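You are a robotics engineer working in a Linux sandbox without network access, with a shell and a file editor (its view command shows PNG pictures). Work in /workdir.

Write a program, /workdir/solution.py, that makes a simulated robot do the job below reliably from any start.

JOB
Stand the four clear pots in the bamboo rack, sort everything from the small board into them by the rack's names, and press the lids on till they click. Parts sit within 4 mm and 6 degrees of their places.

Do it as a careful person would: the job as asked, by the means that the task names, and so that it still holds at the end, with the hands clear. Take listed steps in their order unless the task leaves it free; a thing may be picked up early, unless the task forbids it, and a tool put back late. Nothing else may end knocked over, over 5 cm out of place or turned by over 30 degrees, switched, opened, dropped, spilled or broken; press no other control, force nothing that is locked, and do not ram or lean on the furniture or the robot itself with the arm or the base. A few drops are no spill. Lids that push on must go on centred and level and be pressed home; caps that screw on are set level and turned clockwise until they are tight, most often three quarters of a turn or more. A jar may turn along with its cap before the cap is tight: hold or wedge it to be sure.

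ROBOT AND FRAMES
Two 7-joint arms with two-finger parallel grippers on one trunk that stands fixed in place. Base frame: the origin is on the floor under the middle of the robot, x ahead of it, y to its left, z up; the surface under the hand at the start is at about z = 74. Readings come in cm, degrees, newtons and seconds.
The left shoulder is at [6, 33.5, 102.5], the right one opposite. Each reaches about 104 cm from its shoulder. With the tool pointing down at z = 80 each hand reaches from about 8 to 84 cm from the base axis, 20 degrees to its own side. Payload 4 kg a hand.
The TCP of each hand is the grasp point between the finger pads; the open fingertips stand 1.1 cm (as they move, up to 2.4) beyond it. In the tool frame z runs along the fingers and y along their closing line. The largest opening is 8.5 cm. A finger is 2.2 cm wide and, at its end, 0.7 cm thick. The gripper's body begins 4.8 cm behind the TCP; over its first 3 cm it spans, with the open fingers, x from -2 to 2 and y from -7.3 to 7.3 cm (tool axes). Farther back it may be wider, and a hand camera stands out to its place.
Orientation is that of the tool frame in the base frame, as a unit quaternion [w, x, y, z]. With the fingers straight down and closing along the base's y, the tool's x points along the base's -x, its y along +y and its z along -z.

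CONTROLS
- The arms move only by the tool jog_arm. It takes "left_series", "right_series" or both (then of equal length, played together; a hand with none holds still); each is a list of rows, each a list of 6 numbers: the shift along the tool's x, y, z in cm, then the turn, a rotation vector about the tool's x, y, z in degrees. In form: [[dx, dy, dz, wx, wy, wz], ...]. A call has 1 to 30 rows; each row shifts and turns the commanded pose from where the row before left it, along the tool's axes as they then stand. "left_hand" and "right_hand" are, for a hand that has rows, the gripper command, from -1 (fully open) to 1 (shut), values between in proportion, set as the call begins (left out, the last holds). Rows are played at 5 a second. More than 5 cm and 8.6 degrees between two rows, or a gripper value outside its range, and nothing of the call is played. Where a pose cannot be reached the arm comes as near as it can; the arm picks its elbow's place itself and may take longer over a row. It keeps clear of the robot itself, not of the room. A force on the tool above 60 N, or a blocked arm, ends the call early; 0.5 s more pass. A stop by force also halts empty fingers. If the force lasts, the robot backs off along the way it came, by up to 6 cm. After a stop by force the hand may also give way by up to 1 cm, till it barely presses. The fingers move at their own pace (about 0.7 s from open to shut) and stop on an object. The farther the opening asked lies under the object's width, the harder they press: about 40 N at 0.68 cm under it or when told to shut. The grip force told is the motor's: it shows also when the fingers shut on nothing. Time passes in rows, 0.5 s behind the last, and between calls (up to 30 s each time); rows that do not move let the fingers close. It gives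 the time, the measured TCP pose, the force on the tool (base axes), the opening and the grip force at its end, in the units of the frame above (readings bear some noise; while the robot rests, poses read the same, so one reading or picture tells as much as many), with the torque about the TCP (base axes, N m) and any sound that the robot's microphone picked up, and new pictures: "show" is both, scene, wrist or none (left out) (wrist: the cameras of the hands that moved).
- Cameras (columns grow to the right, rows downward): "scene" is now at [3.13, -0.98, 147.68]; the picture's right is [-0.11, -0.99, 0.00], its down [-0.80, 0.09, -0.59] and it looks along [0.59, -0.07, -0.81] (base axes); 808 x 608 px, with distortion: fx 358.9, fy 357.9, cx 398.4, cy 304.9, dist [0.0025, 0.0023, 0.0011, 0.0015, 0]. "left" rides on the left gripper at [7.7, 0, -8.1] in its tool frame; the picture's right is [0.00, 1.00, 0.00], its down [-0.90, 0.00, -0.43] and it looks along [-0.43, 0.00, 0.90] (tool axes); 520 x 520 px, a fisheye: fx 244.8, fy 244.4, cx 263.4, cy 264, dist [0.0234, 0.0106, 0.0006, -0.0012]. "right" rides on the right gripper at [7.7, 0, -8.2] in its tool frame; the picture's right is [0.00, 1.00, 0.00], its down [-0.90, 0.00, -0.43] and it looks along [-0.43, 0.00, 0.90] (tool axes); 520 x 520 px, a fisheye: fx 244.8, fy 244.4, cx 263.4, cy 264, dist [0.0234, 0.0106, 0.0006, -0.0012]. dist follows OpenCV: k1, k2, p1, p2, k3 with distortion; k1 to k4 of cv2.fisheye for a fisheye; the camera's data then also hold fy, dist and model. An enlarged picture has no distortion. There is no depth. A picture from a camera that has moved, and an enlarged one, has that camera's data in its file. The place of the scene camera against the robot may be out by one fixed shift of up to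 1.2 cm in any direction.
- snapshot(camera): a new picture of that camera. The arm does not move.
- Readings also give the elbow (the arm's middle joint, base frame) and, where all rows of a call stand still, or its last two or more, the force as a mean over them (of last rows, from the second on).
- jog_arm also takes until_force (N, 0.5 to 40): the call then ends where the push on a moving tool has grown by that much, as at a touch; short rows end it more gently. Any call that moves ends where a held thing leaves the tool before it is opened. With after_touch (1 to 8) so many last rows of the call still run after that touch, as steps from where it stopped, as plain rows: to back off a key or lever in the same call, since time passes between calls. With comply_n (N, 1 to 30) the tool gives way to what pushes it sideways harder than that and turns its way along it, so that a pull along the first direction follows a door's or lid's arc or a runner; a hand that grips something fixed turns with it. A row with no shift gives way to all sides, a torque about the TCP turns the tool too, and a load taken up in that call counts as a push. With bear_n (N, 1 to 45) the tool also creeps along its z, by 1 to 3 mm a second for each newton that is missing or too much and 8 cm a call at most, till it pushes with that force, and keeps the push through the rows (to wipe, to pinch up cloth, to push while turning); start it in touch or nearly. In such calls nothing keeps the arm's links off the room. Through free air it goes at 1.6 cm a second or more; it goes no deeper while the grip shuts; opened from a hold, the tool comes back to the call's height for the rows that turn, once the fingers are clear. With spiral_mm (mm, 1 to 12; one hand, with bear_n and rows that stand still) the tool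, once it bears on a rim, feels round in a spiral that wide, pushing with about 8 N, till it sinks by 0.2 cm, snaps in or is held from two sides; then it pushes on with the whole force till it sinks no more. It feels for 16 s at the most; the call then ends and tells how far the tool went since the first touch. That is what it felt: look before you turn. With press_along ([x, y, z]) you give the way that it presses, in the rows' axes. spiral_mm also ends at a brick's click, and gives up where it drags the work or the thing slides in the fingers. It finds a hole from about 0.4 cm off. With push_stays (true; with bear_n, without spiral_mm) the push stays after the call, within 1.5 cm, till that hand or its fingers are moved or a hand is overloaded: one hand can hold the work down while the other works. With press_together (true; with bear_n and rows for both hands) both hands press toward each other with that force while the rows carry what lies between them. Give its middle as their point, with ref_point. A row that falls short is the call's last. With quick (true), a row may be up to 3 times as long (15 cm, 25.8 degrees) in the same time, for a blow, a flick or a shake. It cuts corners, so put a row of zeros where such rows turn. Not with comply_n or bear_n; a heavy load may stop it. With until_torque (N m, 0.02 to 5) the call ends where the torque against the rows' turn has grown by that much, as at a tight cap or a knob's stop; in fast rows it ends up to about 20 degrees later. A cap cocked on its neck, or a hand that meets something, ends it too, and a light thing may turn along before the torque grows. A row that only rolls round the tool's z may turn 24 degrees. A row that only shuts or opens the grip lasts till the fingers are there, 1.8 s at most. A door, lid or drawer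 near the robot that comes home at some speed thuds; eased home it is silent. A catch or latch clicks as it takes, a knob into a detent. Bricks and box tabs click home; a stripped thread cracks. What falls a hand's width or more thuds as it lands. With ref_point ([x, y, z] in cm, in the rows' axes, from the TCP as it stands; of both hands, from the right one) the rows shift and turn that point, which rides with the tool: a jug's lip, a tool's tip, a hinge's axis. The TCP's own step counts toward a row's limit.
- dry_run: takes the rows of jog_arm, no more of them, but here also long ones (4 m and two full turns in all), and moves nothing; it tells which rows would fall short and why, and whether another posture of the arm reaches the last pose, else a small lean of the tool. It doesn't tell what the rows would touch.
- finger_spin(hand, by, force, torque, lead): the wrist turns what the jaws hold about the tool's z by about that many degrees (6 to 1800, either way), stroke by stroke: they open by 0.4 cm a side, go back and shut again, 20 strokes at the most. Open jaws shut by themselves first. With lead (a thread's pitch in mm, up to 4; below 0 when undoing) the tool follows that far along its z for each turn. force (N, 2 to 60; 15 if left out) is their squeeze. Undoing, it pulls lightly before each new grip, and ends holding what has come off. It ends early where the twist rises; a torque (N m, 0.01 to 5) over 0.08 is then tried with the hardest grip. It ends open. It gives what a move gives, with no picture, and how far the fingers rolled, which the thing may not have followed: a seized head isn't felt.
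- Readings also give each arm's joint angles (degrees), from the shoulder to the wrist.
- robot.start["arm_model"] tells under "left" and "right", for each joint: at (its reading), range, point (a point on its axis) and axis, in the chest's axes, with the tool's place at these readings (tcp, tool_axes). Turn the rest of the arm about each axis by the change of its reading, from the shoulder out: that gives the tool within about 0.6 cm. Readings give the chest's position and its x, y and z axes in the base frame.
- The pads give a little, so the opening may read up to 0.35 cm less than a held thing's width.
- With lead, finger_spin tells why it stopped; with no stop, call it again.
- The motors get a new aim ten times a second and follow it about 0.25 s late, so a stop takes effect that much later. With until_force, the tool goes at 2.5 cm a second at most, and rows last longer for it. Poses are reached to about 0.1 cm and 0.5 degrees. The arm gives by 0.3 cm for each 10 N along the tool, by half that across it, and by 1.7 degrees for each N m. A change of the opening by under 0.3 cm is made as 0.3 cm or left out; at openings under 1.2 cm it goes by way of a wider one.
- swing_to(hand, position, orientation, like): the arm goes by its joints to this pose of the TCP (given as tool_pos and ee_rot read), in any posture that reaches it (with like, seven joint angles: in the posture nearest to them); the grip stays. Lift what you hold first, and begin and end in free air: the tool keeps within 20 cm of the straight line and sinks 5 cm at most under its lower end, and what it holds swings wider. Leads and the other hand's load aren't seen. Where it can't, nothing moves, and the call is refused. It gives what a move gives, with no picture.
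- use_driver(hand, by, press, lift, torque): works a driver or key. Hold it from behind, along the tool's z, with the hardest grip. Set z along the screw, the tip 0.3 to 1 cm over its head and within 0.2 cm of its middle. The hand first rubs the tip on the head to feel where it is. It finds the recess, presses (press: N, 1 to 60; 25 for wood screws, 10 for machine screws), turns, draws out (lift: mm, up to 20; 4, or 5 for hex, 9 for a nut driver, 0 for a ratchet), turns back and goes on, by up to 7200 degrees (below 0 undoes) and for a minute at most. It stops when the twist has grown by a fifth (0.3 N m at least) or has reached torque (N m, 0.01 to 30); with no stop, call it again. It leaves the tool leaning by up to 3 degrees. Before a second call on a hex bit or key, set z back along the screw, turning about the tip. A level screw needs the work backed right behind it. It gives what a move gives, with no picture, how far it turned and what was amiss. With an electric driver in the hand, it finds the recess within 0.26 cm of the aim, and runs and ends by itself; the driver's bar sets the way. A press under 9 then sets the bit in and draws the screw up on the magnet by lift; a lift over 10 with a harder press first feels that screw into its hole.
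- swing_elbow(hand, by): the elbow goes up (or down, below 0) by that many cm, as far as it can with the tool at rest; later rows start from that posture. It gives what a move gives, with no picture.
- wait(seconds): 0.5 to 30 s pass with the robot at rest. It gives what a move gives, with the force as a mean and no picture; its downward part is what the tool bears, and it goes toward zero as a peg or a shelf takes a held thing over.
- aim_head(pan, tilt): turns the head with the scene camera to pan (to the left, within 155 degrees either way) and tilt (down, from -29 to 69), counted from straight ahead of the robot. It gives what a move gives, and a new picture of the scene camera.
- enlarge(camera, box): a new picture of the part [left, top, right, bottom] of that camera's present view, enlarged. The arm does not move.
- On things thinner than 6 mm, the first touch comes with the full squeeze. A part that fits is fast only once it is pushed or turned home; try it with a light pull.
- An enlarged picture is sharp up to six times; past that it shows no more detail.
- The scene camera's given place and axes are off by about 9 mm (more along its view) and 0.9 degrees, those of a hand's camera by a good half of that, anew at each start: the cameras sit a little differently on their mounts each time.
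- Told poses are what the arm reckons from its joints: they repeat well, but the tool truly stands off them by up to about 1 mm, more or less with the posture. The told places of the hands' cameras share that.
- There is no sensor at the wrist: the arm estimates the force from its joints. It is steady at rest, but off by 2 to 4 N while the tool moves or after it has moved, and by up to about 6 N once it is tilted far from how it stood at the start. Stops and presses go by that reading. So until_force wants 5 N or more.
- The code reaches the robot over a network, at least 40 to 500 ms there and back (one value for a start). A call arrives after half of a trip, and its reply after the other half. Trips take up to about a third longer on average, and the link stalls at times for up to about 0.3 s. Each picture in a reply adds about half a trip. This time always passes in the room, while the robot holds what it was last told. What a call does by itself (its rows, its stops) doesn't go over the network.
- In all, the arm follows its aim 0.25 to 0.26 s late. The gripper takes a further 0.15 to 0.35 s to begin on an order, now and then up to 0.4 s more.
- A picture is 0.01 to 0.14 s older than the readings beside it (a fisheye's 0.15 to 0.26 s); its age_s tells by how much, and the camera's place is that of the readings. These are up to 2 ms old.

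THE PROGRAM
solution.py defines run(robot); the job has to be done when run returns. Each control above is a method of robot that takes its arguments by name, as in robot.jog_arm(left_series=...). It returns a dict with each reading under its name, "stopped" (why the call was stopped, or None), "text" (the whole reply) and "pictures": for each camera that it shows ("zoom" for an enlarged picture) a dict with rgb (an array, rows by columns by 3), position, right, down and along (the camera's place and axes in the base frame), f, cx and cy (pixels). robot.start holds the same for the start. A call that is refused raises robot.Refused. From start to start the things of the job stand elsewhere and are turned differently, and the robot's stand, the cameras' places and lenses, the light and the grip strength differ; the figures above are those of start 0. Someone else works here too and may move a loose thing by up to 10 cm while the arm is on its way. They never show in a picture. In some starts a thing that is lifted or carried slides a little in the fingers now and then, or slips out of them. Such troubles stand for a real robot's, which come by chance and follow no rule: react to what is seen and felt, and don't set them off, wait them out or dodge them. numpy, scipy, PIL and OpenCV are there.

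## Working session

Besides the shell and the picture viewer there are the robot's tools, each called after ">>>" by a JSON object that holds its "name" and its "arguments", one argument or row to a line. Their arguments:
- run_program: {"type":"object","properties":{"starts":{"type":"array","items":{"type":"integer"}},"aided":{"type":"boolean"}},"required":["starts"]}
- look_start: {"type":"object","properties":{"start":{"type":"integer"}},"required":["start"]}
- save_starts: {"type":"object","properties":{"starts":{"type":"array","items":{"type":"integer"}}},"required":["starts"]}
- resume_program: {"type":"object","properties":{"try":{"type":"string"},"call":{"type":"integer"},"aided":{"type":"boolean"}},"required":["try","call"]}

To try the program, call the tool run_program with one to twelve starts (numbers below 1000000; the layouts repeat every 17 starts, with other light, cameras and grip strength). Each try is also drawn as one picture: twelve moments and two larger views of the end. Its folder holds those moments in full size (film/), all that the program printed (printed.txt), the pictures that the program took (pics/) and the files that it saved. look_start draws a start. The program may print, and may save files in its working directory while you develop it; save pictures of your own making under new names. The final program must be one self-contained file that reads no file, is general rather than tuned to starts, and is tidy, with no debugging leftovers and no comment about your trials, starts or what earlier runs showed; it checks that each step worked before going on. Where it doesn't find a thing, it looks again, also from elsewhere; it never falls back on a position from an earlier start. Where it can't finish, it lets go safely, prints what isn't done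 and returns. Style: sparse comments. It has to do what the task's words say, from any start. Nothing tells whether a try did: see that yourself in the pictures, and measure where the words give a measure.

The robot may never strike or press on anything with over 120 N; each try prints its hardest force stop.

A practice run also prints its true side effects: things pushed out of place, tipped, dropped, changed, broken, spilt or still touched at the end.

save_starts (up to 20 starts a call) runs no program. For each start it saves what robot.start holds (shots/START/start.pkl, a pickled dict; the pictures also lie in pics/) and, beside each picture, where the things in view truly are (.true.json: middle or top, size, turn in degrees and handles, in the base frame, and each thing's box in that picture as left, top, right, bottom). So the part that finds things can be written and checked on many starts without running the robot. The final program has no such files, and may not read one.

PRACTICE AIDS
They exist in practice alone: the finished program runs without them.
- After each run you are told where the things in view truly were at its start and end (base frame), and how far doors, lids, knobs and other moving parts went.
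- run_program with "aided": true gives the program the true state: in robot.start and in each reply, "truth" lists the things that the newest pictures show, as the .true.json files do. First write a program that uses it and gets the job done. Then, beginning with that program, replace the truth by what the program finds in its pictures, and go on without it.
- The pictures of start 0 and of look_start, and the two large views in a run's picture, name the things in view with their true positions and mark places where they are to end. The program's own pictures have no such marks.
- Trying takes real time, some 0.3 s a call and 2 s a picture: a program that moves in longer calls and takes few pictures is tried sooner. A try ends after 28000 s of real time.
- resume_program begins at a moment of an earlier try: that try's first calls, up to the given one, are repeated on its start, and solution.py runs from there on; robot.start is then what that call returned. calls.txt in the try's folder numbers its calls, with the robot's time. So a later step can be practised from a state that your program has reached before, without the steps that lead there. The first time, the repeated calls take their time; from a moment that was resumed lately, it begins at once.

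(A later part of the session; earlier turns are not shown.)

```bash
cd /workdir/dev; cat parts/60_arm.py parts/70_plan.py
```

```text
# ---------------------------------------------------------------- arms

class Link:
    """Calls the robot and keeps its newest readings."""

    def __init__(self, robot):
        self.robot, self.readings, self.snapped = robot, robot.start, False

    def __call__(self, control, **arguments):
        try:
            reply = getattr(self.robot, control)(**arguments)
        except self.robot.Refused as refusal:
            raise Setback(f"{control} was refused: {refusal}") from refusal
        if "left_tool_pos" in reply:
            self.readings = reply
        self.snapped |= any(word in str(reply.get("heard")) for word in ("snap", "click"))
        return reply


class Chain:
    """An arm's joints, to foresee where it goes on a path."""

    def __init__(self, model, chest):
        self.zero, self.limits = np.array(model["at"], float), np.array(model["range"], float)
        self.points, self.axes = chest @ model["point"], unit(np.array(model["axis"], float)) @ chest.R.T
        self.tool = chest @ Pose(np.array(model["tcp"], float), np.array(model["tool_axes"], float).T)

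    def forward(self, angles):
        motion, points, axes = Pose(np.zeros(3)), [], []
        for point, axis, angle in zip(self.points, self.axes, angles - self.zero):
            points.append(motion @ point)
            axes.append(motion.R @ axis)
            R = turn(axis * angle)
            motion = motion @ Pose(point - R @ point, R)
        return motion @ self.tool, np.array(points), np.array(axes)

    def follow(self, angles, poses):
        """The joint angles at the end and spheres for the links all along, or None near a limit."""
        allowed = np.minimum(JOINT_MARGIN, self.room(angles) - 2)
        links = []
        for pose in poses:
            for _ in range(2):
                tool, points, axes = self.forward(angles)
                slopes = np.vstack([np.cross(axes, tool.p - points).T / 30, axes.T])
                miss = np.r_[np.degrees(pose.p - tool.p) / 30, turn_vector(pose.R @ tool.R.T)]
                angles = angles + slopes.T @ np.linalg.solve(slopes @ slopes.T + 1e-4 * np.eye(6), miss)
            if norm(miss) > 2 or (self.room(angles) < allowed).any():
                return None
            links.append(np.vstack([np.linspace(points[1], points[3], 6)[2:], np.linspace(points[3], points[5], 6)[1:]]))
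        return angles, np.dstack([links, np.full((len(links), 9), LINK_RADIUS)])

    def room(self, angles):
        return np.minimum(angles - self.limits[:, 0], self.limits[:, 1] - angles)


def hand_spheres(opening, closed, load=None):
    """Rows of x, y, z, radius in the tool frame, for fingers on their way between two openings."""
    inner, tip = opening / 2, fingertip(closed)
    finger = [(x, inner + 0.35, tip - 0.35, 0.35) for x in (-0.8, 0, 0.8)]
    finger += [(x, inner + 0.65, tip - z, 0.65) for x in (-0.5, 0.5) for z in (1.3, 2.1, 2.9, 3.6)]
    finger += [(x, inner + y, tip - z, r) for x in (-0.5, 0.5) for y, z, r in ((0.9, 4.8, 0.9), (2.1, 5.2, 1.15))]
    finger += [(0, inner / 2 + 3.7, -5.3, 1.9), (0, 5.2, -7.6, 2.1)]
    body = [(0, 0, -8.2, 4.0), (0, 0, -11.5, 4.3), (8.5, 0, -10, 3), (-4.5, 0, -11, 2.7), (5, 2.5, -15, 3), (5, -2.5, -15, 3),
            (0, 0, -16, 4.5), (0, 0, -21, 4.5), (0, 0, -26, 5.5)]
    return np.vstack([finger, np.multiply(finger, (1, -1, 1, 1)), body, *([load.spheres] if load else [])])


def carried(poses, spheres):
    points = spheres[..., :3] @ np.array([pose.R.T for pose in poses]) + np.array([pose.p for pose in poses])[:, None]
    return np.dstack([points, np.broadcast_to(spheres[..., 3], points.shape[:2])])


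@dataclass
class Load:
    thing: Thing
    grip: Pose
    width: float

    @staticmethod
    def of(thing, grasp):
        grip = grasp.pose.inverse() @ thing.pose
        return Load(thing, Pose(grip.p * (1, thing.kind == "pot", 1), grip.R), grasp.width)

    @property
    def release(self):
        return min(self.width + (0.8 if self.thing.kind in WANTED else 1.6), FULL_OPENING)

    @property
    def spheres(self):
        spheres = spheres_of(self.thing.kind)
        return np.c_[self.grip @ spheres[:, :3], spheres[:, 3]]


class Arm:
    def __init__(self, link, hand):
        start = link.readings
        self.link, self.hand, self.side = link, hand, SIDE[hand]
        self.chain = Chain(start["arm_model"][hand], Pose(np.array(start["chest position"]), np.array(start["chest axes"]).T))
        self.shoulder = self.chain.points[1]
        self.home = Pose(np.array(HOME[hand][0], float), hand_turn(HOME[hand][1]))
        _, links = self.chain.follow(np.array(HOME[hand][2], float), [self.home])
        self.parked = np.vstack([carried([self.home], hand_spheres(FULL_OPENING, FULL_OPENING))[0], links[0]])
        self.load, self.asked = None, FULL_OPENING

    def reading(self, name):
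        return np.array(self.link.readings[f"{self.hand}_{name}"], float)

    @property
    def pose(self):
        return Pose(self.reading("tool_pos"), from_quaternion(self.reading("ee_rot")))

    @property
    def state(self):
        return self.pose, self.reading("joint angles")

    @property
    def width(self):
        return float(np.clip(self.reading("width"), 0, FULL_OPENING))

    def twist(self, pose):
        """The wrist's roll, counted from the one direction that it cannot pass."""
        return self.side * (yaw_and_lean(pose.R)[0] - bearing(pose.p - WRIST * pose.axis - self.shoulder)) % 360

    def effort(self, pose):
        stretch = max(norm(pose.p + rise * UP - WRIST * pose.axis - self.shoulder) for rise in (0, 5))
        twist = self.twist(pose)
        if stretch > 71.5 or not 20 < twist < 340:
            return np.inf
        return (max(stretch - 63, 0) / 6) ** 2 + (max(45 - twist, 0) / 25) ** 2 + ((twist - 110) / 200) ** 2

    def between(self, start, stops, step=3.0, spin=6.0):
        """Poses along straight legs; the hand turns about the vertical the way that its wrist allows."""
        poses = []
        for a, b in zip([start, *stops], stops):
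            (yaw, lean), (last_yaw, last_lean) = yaw_and_lean(a.R), yaw_and_lean(b.R)
            roll = self.side * (self.twist(b) - self.twist(a))
            swing = roll + wrap(last_yaw - yaw - roll)
            count = int(np.ceil(max(norm(b.p - a.p) / step, (abs(swing) + norm(last_lean - lean)) / spin)))
            poses += [Pose(a.p + t * (b.p - a.p), hand_turn(yaw + t * swing, *(lean + t * (last_lean - lean))))
                      for t in [*np.linspace(0, 1, count + 1)[1:], 1]]
        return poses

    def jog(self, rows, opening=None, **options):
        if opening is not None:
            self.asked = opening
            options[f"{self.hand}_hand"] = float(np.clip(1 - 2 * opening / FULL_OPENING, -1, 1))
        reply = self.link("jog_arm", **{f"{self.hand}_series": rows}, **options)
        if self.load and not self.holds():
            load, self.load = self.load, None
            self.jog([STILL] * 5, self.asked)
            if self.holds() and abs(self.width - load.width) < 0.4:
                self.load = load
                raise Setback(f"the {load.thing.kind} slid in the fingers")
            self.let_go(load.release)
            raise Setback(f"the {load.thing.kind} slipped out of the fingers")
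        return reply

    def holds(self):
        return self.width > max(self.asked + 0.04, 0.2) and self.reading("gripper_force") > 2

    def play(self, poses, opening=None, **options):
        """Run through the poses; tells why it stopped, if it did."""
        steps = [a.inverse() @ b for a, b in zip([self.pose, *poses], poses)]
        rows = [step.p.tolist() + turn_vector(step.R).tolist() for step in steps]
        for first in range(0, len(rows), 30):
            reply = self.jog(rows[first:first + 30], opening, **options)
            if reply["stopped"] or "out of reach" in reply["text"]:
                return reply["stopped"] or "out of reach"
            opening = None
        return None

    def go(self, stops, opening=None):
        pace = (3.0, 6.0) if self.load else (4.5, 8.0)
        trouble = self.play(self.between(self.pose, stops, *pace), opening)
        if not trouble and self.miss(stops[-1]) > 0.3:
            trouble = self.play(self.between(self.pose, stops[-1:]))
        if trouble or self.miss(stops[-1]) > 0.8:
            raise Setback(f"the {self.hand} hand did not arrive ({trouble})")

    def miss(self, goal):
        return norm(self.pose.p - goal.p) + 0.1 * norm(turn_vector(goal.R @ self.pose.R.T))

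    def feel(self, goal, force=6.0):
        """Go slowly till the goal or a touch; tells how far short of the goal it ended."""
        start = self.pose
        self.play(self.between(start, [goal], 0.5, 2.0), until_force=force)
        return float((goal.p - self.pose.p) @ unit(goal.p - start.p))

    def squeeze(self, width, force):
        """Close by small steps from about this width till the fingers press with the force."""
        for opening in np.arange(width + 0.15, max(width - 1.9, 0.9), -0.3):
            self.jog([STILL] * 3, opening)
            if self.reading("gripper_force") > force:
                break

    def let_go(self, opening):
        self.load = None
        self.jog([STILL] * 4, opening)

    def swing(self, pose):
        self.link("swing_to", hand=self.hand, position=pose.p.tolist(), orientation=to_quaternion(pose.R), like=HOME[self.hand][2])


# ---------------------------------------------------------------- planning

@dataclass
class Option:
    """A pose of the tool to take or leave a thing. Grasps of one style allow the same placings."""
    cost: float
    pose: Pose
    opening: float
    width: float
    style: tuple = ()

    @property
    def hover(self):
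        return self.pose.shifted(-HOVER * self.pose.axis)


def grips_on_pot(pot):
    for yaw, side, pitch in product(range(0, 360, 15), (1, -1), (0, 12, -12, 24, -24)):
        pose = pot.pose @ Pose(side * (RIM_RADIUS - 0.07) * heading(yaw + 90) - 0.3 * UP, hand_turn(yaw, 0, pitch))
        yield Option((pitch / 15) ** 2, pose, 2.3, 0.5, (side, pitch)), np.zeros((1, 4))


def grips_on_lid(lid):
    for yaw, pitch in product(np.arange(0, 360, 7.5), (0, 10, -10, *range(18, 37, 6), *range(-36, -17, 6))):
        c, s, _ = heading(abs(pitch))
        pad = lid.pose @ Pose((LID_THICKNESS + 0.2 + c + 1.1 * s) * UP, hand_turn(yaw, 0, pitch))
        pose = pad.shifted((1 - fingertip(2 * KNOB_RADIUS)) * pad.axis)
        yield Option((pitch / 20) ** 2, pose, 4.5, 2 * KNOB_RADIUS, (pitch,)), np.zeros((1, 4))


def grips_on_piece(piece):
    length, breadth, _ = HALF_SIZE[piece.kind]
    if piece.kind == "onion":
        lines, slides = [(yaw, 0, 2 * breadth) for yaw in range(0, 360, 15)], (0, 0.35, -0.35)
    else:
        lines = [(yaw + skew, (skew / 12) ** 2, 2 * breadth) for yaw in (0, 180) for skew in (0, 12, -12, 24, -24)]
        lines += [(yaw + skew, 5 + (skew / 10) ** 2, 2 * length) for yaw in (90, 270) for skew in (0, 10, -10)]
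        slides = 0, 0.3, -0.3, 0.6, -0.6, 1.2, -1.2, 1.8, -1.8
    leans = (0, 0), (0, 15), (0, -15), (0, 30), (0, -30), (15, 0), (-15, 0), (30, 0), (-30, 0)
    for (yaw, cost, width), (roll, pitch), spare in product(lines, leans, (1.1, 1.9)):
        R = hand_turn(bearing(piece.pose.R[:, 0]) + yaw, roll, pitch)
        x, y, depth = np.array(list(product(slides, (0, 0.3, -0.3), (0.85, 0.7, 0.5, 0.3)))).T
        costs = (x / (0.7 if width < 2 * length else 0.25)) ** 2 + (y / 0.6) ** 2 + ((0.85 - depth) / 0.3) ** 2
        cost += (pitch / 22) ** 2 + (roll / 18) ** 2
        option = Option(cost, Pose(piece.p - fingertip(width) * R[:, 2], R), min(width + spare, FULL_OPENING), width, (width,))
        yield option, np.c_[np.c_[x, y, depth] @ R.T, costs]


class Planner:
    def __init__(self, world, arms):
        self.world, self.arms, self.tried = world, arms, []

    def ranked(self, arm, trials, without, load=None):
        """Options that are within reach and clear, best first. Each trial comes with rows of shift and cost."""
        options = []
        for option, shifts in trials:
            effort = arm.effort(option.pose.shifted(shifts[0, :3]))
            if effort < np.inf:
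                effort += 3 * sum(norm(pose.p - option.pose.p) < 2.5 and norm(turn_vector(pose.R @ option.pose.R.T)) < 20
                                  for pose in self.tried)
                spheres = carried([option.pose], hand_spheres(option.opening, option.width, load))
                costs = option.cost + effort + shifts[:, 3] + self.world.crowding(spheres + shifts[:, None] * (1, 1, 1, 0), without)
                options.append(replace(option, cost=costs.min(), pose=option.pose.shifted(shifts[costs.argmin(), :3])))
        return sorted((option for option in options if option.cost < np.inf), key=lambda option: option.cost)

    def grasps(self, arm, thing):
        if thing.kind in WANTED:
            return self.ranked(arm, grips_on_piece(thing), ())
        return self.ranked(arm, (grips_on_pot if thing.kind == "pot" else grips_on_lid)(thing), [thing])

    def placings(self, arm, load, spots):
        """Ways to leave a load at one of the spots, which are rows of position and cost."""
        kind, trials, without = load.thing.kind, [], [load.thing]
        if kind in WANTED:
            turns = [(hand_turn(yaw, roll, pitch), (roll / 20) ** 2 + (pitch / 20) ** 2) for yaw in range(0, 360, 15)
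                     for roll, pitch in ((0, 0), (0, 15), (0, -15), (15, 0), (-15, 0))]
        else:
            turns = [(about_z(yaw) @ load.grip.R.T, 0) for yaw in range(0, 360, 10)]
            well = self.world.well_at(spots[0], 1)
            without += [] if well is None else [self.world.rack, *self.world.at(well, "pot", *WANTED)]
        for R, cost in turns:
            slope = 0 if kind == "onion" else (R @ load.grip.R)[2, 0]
            trials.append((Option(cost + 8 * slope ** 2, Pose(-R @ load.grip.p, R), load.release, load.width), spots))
        return self.ranked(arm, trials, without, load)

    def above(self, load, pose):
        """The pose before a placing: just over the rack for a pot, else over the rims."""
        lowest = (carried([pose], load.spheres)[0] @ (0, 0, 1, -1)).min()
        clear = {"pot": RACK_HEIGHT + 1.4, "lid": WELL_FLOOR + RIM_HEIGHT + 3.2}.get(load.thing.kind, WELL_FLOOR + RIM_HEIGHT + 1.6)
        return pose.shifted(max(self.world.table + clear - lowest, 1.5) * UP)

    def route(self, arm, state, goal, opening, load=None, then=()):
        """Stops on a clear, low way to the goal from which the arm can go on to the poses `then`, and its state there."""
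        (start, angles), world = state, self.world
        spheres = hand_spheres(opening, opening, load)
        hang = max(pose.p[2] - (carried([pose], spheres)[0] @ (0, 0, 1, -1)).min() for pose in (start, goal))
        front = [world.rack.pose @ [(world.rack.pose.inverse() @ pose.p)[0], -RACK_HALF[1] - 3, 0] for pose in (start, goal)]
        corners = [[], [(goal.p[0], start.p[1])], [(start.p[0], goal.p[1])], front[1:], front]
        others = [world.seat(well) for well in WELLS
                  if min(flat_distance(world.seat(well), pose.p) for pose in (start, goal)) > 2 * RIM_RADIUS - 2]
        ways = []
        for height, corner, R in product((3.4, 5.6, 7.5, 10.2, 15, 22) if load else (7.5, 10.2, 15, 22), corners, (goal.R, start.R)):
            level = world.table + height + hang
            first, last = start.raised_to(level), goal.raised_to(level)
            stops = [first, *(Pose(at_height(p, min(first.p[2], last.p[2])), R) for p in corner), last]
            length = norm(np.diff([stop.p for stop in stops], axis=0), axis=1).sum()
            if corner or R is goal.R:
                ways.append((0.02 * length + 0.3 * len(corner) + 0.3 * height, stops))
        best = np.inf, None, None
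        for cost, stops in sorted(ways, key=lambda way: way[0]):
            if cost >= best[0]:
                break
            poses = arm.between(stops[0], stops[1:], 1.5)
            hand = carried(poses, spheres)
            gap = world.gaps(hand, [load.thing] if load else []).min()
            cost += 3 * max(2 - gap, 0) ** 2
            if load and load.thing.kind in WANTED:
                cost += 0.3 * sum(flat_distance(pose.p, seat) < RIM_RADIUS + 1.5 for pose in poses for seat in others)
            if gap > 0.5 and cost < best[0]:
                poses = arm.between(start, [*stops, goal, *then], 5, 12)
                end = arm.chain.follow(angles, poses)
                if end and self.clear_of_robot(arm, np.hstack([carried(poses, spheres), end[1]])):
                    best = cost, [*stops, goal], (poses[-1], end[0])
        return best[1:]

    def clear_of_robot(self, arm, spheres):
        other = next(other for other in self.arms if other is not arm).parked
        gaps = norm(spheres[..., None, :3] - other[:, :3], axis=-1) - spheres[..., None, 3] - other[:, 3]
        links = spheres[:, -9:]
        return gaps.min() > 1.5 and self.world.gaps(links).min() > 0

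    def choose(self, thing, spots, arms=None):
        """The arm and grasp that best take a thing to one of the spots."""
        plans = []
        for arm in arms or self.arms:
            styles = {}
            for grasp in self.grasps(arm, thing):
                if grasp.style not in styles:
                    styles[grasp.style] = self.placings(arm, Load.of(thing, grasp), spots)[:1]
                travel = 0.004 * norm(turn_vector(grasp.pose.R @ arm.pose.R.T)) + 0.6 * (arm.miss(grasp.hover) > 3.5)
                plans += [(grasp.cost + placing.cost + travel, arm, grasp) for placing in styles[grasp.style]]
        for _, arm, grasp in sorted(plans, key=lambda plan: plan[0])[:20]:
            _, state = self.route(arm, arm.state, grasp.hover, grasp.opening, then=[grasp.pose])
            if state and self.delivery(arm, state, Load.of(thing, grasp), spots):
                return arm, grasp
        return None

    def delivery(self, arm, state, load, spots):
        for placing in self.placings(arm, load, spots)[:6]:
            stops, _ = self.route(arm, state, self.above(load, placing.pose), load.width, load, [placing.pose])
            if stops:
                return placing, stops
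        return None

    def lookout(self, spot):
        """An arm, and a pose that it can get to, from which its camera looks down on a spot."""
        poses = [Pose(at_height(spot, self.world.table + 16) + 4 * heading(yaw), hand_turn(yaw, 0, pitch))
                 for yaw in range(0, 360, 30) for pitch in (0, 25)]
        options = sorted(product(self.arms, poses), key=lambda option: option[0].effort(option[1]) + option[1].inverse().tilt / -20)
        for arm, pose in options[:8]:
            if arm.effort(pose) < np.inf and self.route(arm, arm.state, pose, arm.width)[0]:
                return arm, pose
        raise Setback("there is no way to look there")

    def spots_in(self, well, kind):
        seat = self.world.seat(well, kind)
        if kind not in WANTED:
            return np.r_[seat, 0][None]
        floor = at_height(seat, self.world.levels()[0] + height_of(kind))
        inside = self.world.at(well, *WANTED)
        more = len(inside) + 1 < WANTED[kind]
        spots = []
        for radius, way, drop in product((0.3, 0.8, 1.3, 1.6, 1.9), ring(12), (0.15, 0.7, 1.3, 2, 2.8)):
            p = floor + radius * way
            packing = 3 * (1.9 - radius) + sum(flat_distance(p, other.p) for other in inside) if more else 0.3 * radius
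            spots.append([*(p + drop * UP), packing + 1.5 * drop])
        return np.array(spots)

    def resting_spots(self, thing):
        """Roomy places that both arms reach, on the board if it can be."""
        world, spots = self.world, []
        (near, _), _ = world.area
        reach = max(spheres_of(thing.kind) @ (1, 0, 0, 1)) + 0.8
        for p in Chart(((near + reach + 3, 64), (-22, 24)), 0, 2.0).points.reshape(-1, 3):
            grounds = {world.ground(p + reach * way) for way in ring(8)}
            ground = grounds.pop()
            if grounds or ground not in world.levels()[2:]:
                continue
            p = at_height(p, ground + height_of(thing.kind) + 0.15)
            room = world.gaps(np.r_[at_height(p, ground + 1), reach][None], [thing, world.board]).min()
            stretch = max(flat_distance(p, arm.shoulder) for arm in self.arms)
            cost = max(4 - room, 0) ** 2 / 3 + (max(stretch - 60, 0) / 5) ** 2 + (ground == world.table)
            spots.append([*p, cost + 0.02 * flat_distance(p, thing.p)])
        return np.array(sorted(spots, key=lambda spot: spot[3])[:12]).reshape(-1, 4)
```

```bash
cd /workdir/dev; cat parts/75_eyes.py parts/80_job.py
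```

```text
# ---------------------------------------------------------------- looking

class Eyes:
    """Keeps the world up to date from pictures."""

    def __init__(self, link, world):
        self.link, self.world = link, world
        self.mounts = {name: Mount() for name in ("scene", *HANDS)}
        self.dismissed = []

    def overview(self, pan):
        picture = self.link("aim_head", pan=pan, tilt=50)["pictures"]["scene"]
        whole, tiles = View(picture, Mount(), self.world.table), []
        for ys in (12, 54), (-26, 16), (-64, -22):
            corners = whole.project(list(product(WORK_AREA[0], ys, [self.world.table])))
            box = np.clip([corners.min(axis=0), corners.max(axis=0)], 0, whole.rgb.shape[1::-1])
            tiles.append(self.link("enlarge", camera="scene", box=box.astype(int).ravel().tolist())["pictures"]["zoom"])
        return View(stitch(tiles), self.mounts["scene"], self.world.table)

    def look(self, arm):
        picture = self.link("snapshot", camera=arm.hand)["pictures"][arm.hand]
        view = View(picture, self.mounts[arm.hand], self.world.table, arm.pose)
        view.hide_gripper(arm.width)
        return view

    def survey(self):
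        world = self.world
        for pan in 0, -15, 15:
            view = self.overview(pan)
            world.area = area = find_table(view, world.table)
            rack = find_rack(view, area, world.table, world.rack)
            if rack:
                break
        else:
            raise Setback("the rack is not in sight")
        world.move_rack(rack)
        world.move_rack(fit(view, world.filled_rack(), sliding(0.2, 0.5)).pose)
        world.board = find_board(view, area, world.table) or world.board
        world.sheets = find_sheets(view, ((world.rack.p[0] + 3, 100), (area[1][0], 85)), world.table)
        self.take_stock(self.sight(view, area, EXPECTED))
        return view

    def take_stock(self, found):
        """What is at the wells is known from close by. Other sightings count only while a kind is short."""
        world, earlier = self.world, self.world.things
        world.things = [thing for thing in earlier if world.well_at(thing.p, FOOT_RADIUS) is not None]
        trusted = [thing for thing in found if not any(near(thing, other) for other in self.dismissed)
                   and (thing.kind not in WANTED or not world.at(world.well_at(thing.p, RIM_RADIUS + 0.5), "pot"))]
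        for thing in trusted + earlier + found:
            if world.is_new(thing) and (thing in trusted or world.lacks(thing.kind)):
                world.things.append(thing)

    def sight(self, view, area, kinds, level=None):
        """The things of these kinds that a view shows in an area; pieces are sought near the level."""
        world, found = self.world, []
        for sheet in world.sheets:
            view.blank(sheet.pose @ [(x, z * np.tan(np.radians(SHEET_LEAN)), z)
                                     for x in (-SHEET_HALF, SHEET_HALF) for z in (1.5, SHEET_HEIGHT)])
        for kind, finder in ("pot", find_pots), ("lid", find_lids):
            if kind in kinds:
                found += [self.settle(view, thing) for thing in finder(view, area, world.table)]
        if any(kind in WANTED for kind in kinds):
            found += [world.rest(view, piece) for piece in find_pieces(view, area, level or world.table + BOARD_HEIGHT / 2)]
        return [thing for thing in found if thing.kind in kinds]

    def settle(self, view, thing):
        """Stand a pot or lid on the level below it, unless it lies askew."""
        world, free = self.world, fit_freely(view, thing, 0.2, 0.02, 2)
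        levels = [world.seat(0, thing.kind)[2], *np.add(world.levels()[1:], height_of(thing.kind))]
        for level, ground in zip(levels, world.levels()):
            p = view.onto(free.pose.p, level)
            if max(world.ground(p + 3.4 * way) for way in ring(12)) == ground:
                seen = fit_freely(view, Thing(thing.kind, Pose(p)), 0.3, 0.015, 0)
                if seen.support > 0.8 * free.support and norm(seen.pose.p - p) < 0.4 + 0.04 * norm(view.pose.p - p):
                    return Thing(thing.kind, Pose(view.onto(seen.pose.p, level)))
        return Thing(thing.kind, free.pose)

    def check_rack(self, view):
        seen = fit(view, self.world.filled_rack(), sliding(0.3, 0.6))
        if seen.support < SURE["rack"]:
            raise Setback("the rack is not where it was seen")
        self.world.move_rack(seen.pose)

    def locate(self, view, thing):
        """Update a thing from a close view, also if it has been moved; one that isn't there is forgotten."""
        world = self.world
        world.things.remove(thing)
        found = [] if thing.kind in WANTED else [self.settle(view, seen) for seen in confirmed(view, thing.kind, [thing.pose])]
        found = found or self.sight(view, around(thing.p, 14), [thing.kind], thing.p[2] - height_of(thing.kind))
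        found = [seen for seen in found if near(seen, thing) or world.is_new(seen)]
        if not found:
            self.dismissed.append(thing)
            raise Setback(f"the {thing.kind} is not where it was seen")
        thing.pose = min(found, key=lambda seen: flat_distance(seen.p, thing.p)).pose
        world.things.append(thing)

    def check_grip(self, view, load):
        """Measure how a pot or lid hangs in the fingers."""
        pads = view.tool @ Pose(1.2 * UP)
        slack = (0.5, 0.1, 0.4, 3, 4, 2) if load.thing.kind == "pot" else (0.4, 0.08, 0.3, 0.7, 3, 0)
        parts = (Thing("foot", Pose(-RIM_HEIGHT * UP)),) if load.thing.kind == "pot" else ()
        seen = fit(view, Thing(load.thing.kind, view.tool @ load.grip, parts), slack, pads)
        if seen.support < 0.4:
            raise Setback(f"the {load.thing.kind} cannot be made out in the fingers")
        load.grip = view.tool.inverse() @ seen.pose

    def find_seat(self, view, well, load):
        """Where the load has to go, measured in the picture that shows them both."""
        world = self.world
        view.blank(view.tool @ load.grip @ hull_of(load.thing.kind))
        self.check_rack(view)
        for pot in world.at(well, "pot"):
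            seen = fit(view, pot, sliding(0.15))
            if seen.support > 0.4:
                return at_height(seen.pose.p, world.seat(well, load.thing.kind)[2])
        return world.seat(well, load.thing.kind)

    def inspect(self, view, well):
        """Note what shows in a pot, and return it. What was put there and is hidden now stays noted."""
        world = self.world
        seen = [piece for piece in self.sight(view, around(world.seat(well), 7), WANTED, world.levels()[0])
                if world.well_of(piece) == well]
        noted = world.at(well, *WANTED)
        for piece in seen:
            same = [other for other in noted if other.kind == piece.kind]
            if same:
                other = min(same, key=lambda other: flat_distance(other.p, piece.p))
                noted.remove(other)
                world.things.remove(other)
            if same or world.lacks(piece.kind):
                world.things.append(piece)
        return seen


# ---------------------------------------------------------------- the job

class Job:
    def __init__(self, robot):
        self.link, self.world = Link(robot), World()
        self.arms = [Arm(self.link, hand) for hand in HANDS]
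        self.eyes, self.planner = Eyes(self.link, self.world), Planner(self.world, self.arms)
        self.wells, self.closed, self.failures = {}, set(), Counter()

    def run(self):
        self.prepare()
        stage = "pot"
        while True:
            task = next((task for task in self.undone() if self.ready(*task) and self.failures[task] < TRIES), None)
            try:
                if stage != stage_of(task):
                    stage = stage_of(task)
                    self.survey()
                elif task:
                    self.do(*task)
                else:
                    return
            except Setback as setback:
                print(f"Setback: {setback}.")
                self.failures[task] += 1
                self.recover()

    def undone(self):
        """What is left, in order, as pairs of kind and well."""
        world = self.world
        return ([("pot", well) for well in WELLS if not world.at(well, "pot")]
                + [(kind, self.wells[kind]) for kind, count in WANTED.items() if self.wells[kind] not in self.closed
                   and len(world.at(self.wells[kind], kind)) < max(count, len(world.all(kind)))]
                + [("lid", well) for well in WELLS if well not in self.closed])

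    def ready(self, kind, well):
        strays = [piece for piece in self.world.at(well, *WANTED) if self.wells[piece.kind] != well]
        return next(task for task in self.undone() if task[1] == well) == (kind, well) and not (kind == "lid" and strays)

    def report(self):
        if not self.wells:
            return ["everything"]
        names = {well: name for name, well in self.wells.items()}
        return [f"sorting the {kind}" if kind in WANTED else f"the {kind} for {names[well]}" for kind, well in self.undone()]

    # ------------------------------------------------------------ getting about

    def prepare(self):
        for arm in self.arms:
            arm.swing(Pose(np.array(WAY_HOME[arm.hand], float), arm.home.R))
            arm.go([arm.home])
        self.learn_cameras(self.eyes.survey())
        self.world.things = []
        self.wells = read_labels(self.eyes.survey(), self.world.rack)

    def learn_cameras(self, overview):
        """Look at the pots and the rack from several sides, to find how each camera sits on its mount."""
        world, views = self.world, [overview]
        for arm in self.arms:
            for across, height, yaw, roll, pitch in (22, 19, 40, 0, 0), (11, 16, 95, 15, 0), (2, 19, 185, 0, 0), (-4, 18, 120, 0, 20):
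                p = [world.rack.p[0] - 14, world.rack.p[1] / 2 + arm.side * across, world.table + height]
                with suppress(Setback):
                    self.travel(arm, Pose(np.array(p), hand_turn(arm.side * yaw, arm.side * roll, pitch)))
                    views.append(self.eyes.look(arm))
        self.park()
        world.table += calibrate(views, [world.filled_rack(), *world.all("pot")], self.eyes.mounts)[0]

    def travel(self, arm, goal, opening=None, then=()):
        self.park(but=arm)
        stops, _ = self.planner.route(arm, arm.state, goal, max(opening or 0, arm.width), then=then)
        if not stops:
            raise Setback(f"there is no clear way for the {arm.hand} hand")
        arm.go(stops, opening)

    def park(self, but=None):
        for arm in self.arms:
            if arm is not but and arm.miss(arm.home) > 2:
                stops, _ = self.planner.route(arm, arm.state, arm.home, arm.width)
                arm.go(stops or [arm.pose.shifted(-HOVER * arm.pose.axis), arm.home])
                if np.abs(arm.state[1] - HOME[arm.hand][2]).max() > 12:
                    arm.swing(arm.home)

    def survey(self):
        self.park()
        self.eyes.survey()

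    def search(self, kind):
        """Look for a missing thing with the hand cameras: in the open pots, then all over the table."""
        world = self.world
        pots = [well for well in WELLS if kind in WANTED and world.at(well, "pot") and not world.at(well, "lid")]
        spots = [(well, world.seat(well)) for well in pots] + [(None, spot) for spot in product((44, 70), (36, 12, -12, -36))]
        for well, spot in spots:
            with suppress(Setback):
                arm, pose = self.planner.lookout(spot)
                self.travel(arm, pose)
                view = self.eyes.look(arm)
                if well is None:
                    world.things += [thing for thing in self.eyes.sight(view, around(spot, 18), [kind]) if world.is_new(thing)][:1]
                else:
                    self.eyes.inspect(view, well)
            if not world.lacks(kind):
                return
        raise Setback(f"no further {kind} is in sight")

    def recover(self):
        for arm in self.arms:
            for step in self.put_aside, self.put_down:
                if arm.load:
                    with suppress(Setback):
                        step(arm)
            if arm.miss(arm.home) > 2:
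                with suppress(Setback):
                    self.withdraw(arm, max(arm.width, arm.asked))
        with suppress(Setback):
            self.survey()

    # ------------------------------------------------------------ steps

    def do(self, kind, well):
        thing = self.thing_for(kind, well)
        if not thing:
            return self.search(kind)
        spots = self.planner.spots_in(well, kind)
        plan = self.planner.choose(thing, spots)
        if not plan or plan[1].cost > 4:
            halfway = self.planner.resting_spots(thing)
            relay = self.planner.choose(thing, halfway)
            if not plan or relay and relay[1].cost < plan[1].cost - 3:
                self.failures[kind, well] += 0.5
                return self.put_aside(self.take(thing, halfway, relay))
        arm = self.take(thing, spots, plan)
        for tries_left in 2, 1, 0:
            try:
                {"pot": self.stand_pot, "lid": self.press_lid}.get(kind, self.sort_piece)(arm, well)
                break
            except Setback as setback:
                if not (arm.load and tries_left):
                    raise
                print(f"Setback: {setback}.")
        self.failures[kind, well] /= 2

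    def thing_for(self, kind, well):
        world = self.world
        wells = [task[1] for task in self.undone() if task[0] == kind]
        loose = [thing for thing in world.all(kind) if world.well_of(thing) != well] if kind in WANTED else \
                [thing for thing in world.all(kind) if world.well_of(thing) in (None, *wells)]
        nearest = min(loose, key=lambda thing: flat_distance(thing.p, world.seat(well)), default=None)
        if kind in WANTED or not nearest or flat_distance(nearest.p, world.seat(well)) < 2 * LID_RADIUS:
            return nearest
        costs = [[flat_distance(thing.p, world.seat(other)) ** 2 - 1e5 * (other == well) for thing in loose] for other in wells]
        return loose[dict(zip(*optimize.linear_sum_assignment(costs)))[wells.index(well)]]

    def take(self, thing, spots, plan):
        for _ in range(3):
            if not plan:
                raise Setback(f"there is no way to take the {thing.kind}")
            arm, grasp = plan
            self.travel(arm, grasp.hover, grasp.opening, [grasp.pose])
            self.eyes.locate(self.eyes.look(arm), thing)
            plan = self.planner.choose(thing, spots, [arm])
            if plan and arm.miss(plan[1].hover) < 3.5:
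                grasp = plan[1]
                break
        else:
            raise Setback(f"the {thing.kind} does not stay put")
        arm.go([grasp.hover], grasp.opening)
        self.planner.tried.append(grasp.pose)
        if arm.feel(grasp.pose) > 0.8:
            raise Setback(f"the fingers met something on their way to the {thing.kind}")
        if thing.kind in WANTED:
            arm.squeeze(grasp.width, 6)
        else:
            arm.jog([STILL] * 6, 0)
        if not arm.holds() or not -0.9 < arm.width - grasp.width < 0.6:
            arm.let_go(grasp.opening)
            raise Setback(f"the fingers did not get hold of the {thing.kind}")
        arm.load = Load.of(thing, replace(grasp, pose=arm.pose, width=arm.width))
        self.world.things.remove(thing)
        return arm

    def carry(self, arm, spots):
        """Bring the load over one of the spots; returns the pose that leaves it there."""
        delivery = self.planner.delivery(arm, arm.state, arm.load, spots)
        if not delivery:
            raise Setback(f"there is no way to carry the {arm.load.thing.kind}")
        placing, stops = delivery
        arm.go(stops[:1])
        arm.go(stops[1:])
        return placing.pose

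    def line_up(self, arm, well):
        """Hold a pot or lid level right over its seat; returns the pose that seats it."""
        load, kind = arm.load, arm.load.thing.kind
        bottom = Pose(-height_of(kind) * UP)
        self.carry(arm, self.planner.spots_in(well, kind))
        for _ in range(4):
            view = self.eyes.look(arm)
            self.eyes.check_grip(view, load)
            seat, held = self.eyes.find_seat(view, well, load) + bottom.p, arm.pose @ load.grip @ bottom
            level = held.tilt < (4 if kind == "pot" else 2)
            R = held.R if level and kind == "pot" else align(held.axis, UP) @ held.R
            goal = Pose(seat, R) @ (load.grip @ bottom).inverse()
            arm.go([self.planner.above(load, goal)])
            if level and flat_distance(held.p, seat) < 0.3:
                return goal
        raise Setback(f"the {kind} does not line up")

    def lower(self, arm, goal, allowed):
        """Go down to the goal; a touch more than `allowed` above it is a setback."""
        if arm.feel(goal.shifted(-0.4 * UP)) > allowed + 0.4:
            arm.go([self.planner.above(arm.load, goal)])
            raise Setback(f"the {arm.load.thing.kind} meets something above its place")

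    def release(self, arm):
        """Let go and back off; returns the thing where it was left."""
        thing, opening = arm.load.thing, arm.load.release
        thing.pose = arm.pose @ arm.load.grip
        if thing.kind in WANTED:
            thing.pose = Pose(at_height(thing.p, self.world.ground(thing.p) + height_of(thing.kind)), about_z(bearing(thing.pose.R[:, 0])))
        self.world.things.append(thing)
        self.withdraw(arm, opening)
        return thing

    def withdraw(self, arm, opening):
        arm.let_go(opening)
        arm.go([arm.pose.raised_to(min(arm.pose.p[2] + HOVER, self.world.table + 15))])

    def put_aside(self, arm):
        goal = self.carry(arm, self.planner.resting_spots(arm.load.thing))
        arm.feel(goal.shifted(-0.3 * UP))
        self.release(arm)

    def put_down(self, arm):
        p = (arm.pose @ arm.load.grip).p
        arm.feel(arm.pose.shifted((self.world.ground(p) + height_of(arm.load.thing.kind) - p[2]) * UP))
        self.release(arm)

    def confirm(self, arm, thing, well):
        view = self.eyes.look(arm)
        self.eyes.check_rack(view)
        self.eyes.locate(view, thing)
        if self.world.well_of(thing) != well:
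            raise Setback(f"the {thing.kind} does not sit in its place")

    def stand_pot(self, arm, well):
        self.lower(arm, self.line_up(arm, well), 0.7)
        self.confirm(arm, self.release(arm), well)

    def sort_piece(self, arm, well):
        kind = arm.load.thing.kind
        goal, before = self.carry(arm, self.planner.spots_in(well, kind)), self.world.seat(well)
        goal = goal.shifted(self.eyes.find_seat(self.eyes.look(arm), well, arm.load) - before)
        arm.go([self.planner.above(arm.load, goal)])
        self.lower(arm, goal.shifted(0.4 * UP), 2.0)
        self.release(arm)
        if kind not in [piece.kind for piece in self.eyes.inspect(self.eyes.look(arm), well)]:
            raise Setback(f"the {kind} does not show in its pot")

    def press_lid(self, arm, well):
        held = arm.pose @ arm.load.grip
        self.link.snapped = False
        if norm(held.p - self.world.seat(well, "lid")) > 0.3 or held.tilt > 2:
            self.lower(arm, self.line_up(arm, well), 0.7)
        down = (-UP @ arm.pose.R).tolist()
        for press in {"bear_n": 20}, {"bear_n": 32}, {"bear_n": 45}, {"bear_n": 45, "spiral_mm": 4}:
            if not self.link.snapped:
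                arm.jog([STILL] * 10, press_along=down, **press)
        if self.link.snapped:
            self.closed.add(well)
        self.confirm(arm, self.release(arm), well)
        if well not in self.closed:
            raise Setback("the lid did not click")


def stage_of(task):
    return task and ("piece" if task[0] in WANTED else task[0])


def run(robot):
    job = Job(robot)
    try:
        job.run()
    except Setback as setback:
        print(f"Setback: {setback}.")
    left = job.report()
    print(f"Not done: {', '.join(left)}." if left else "The pots stand in the rack, filled and closed.")
```

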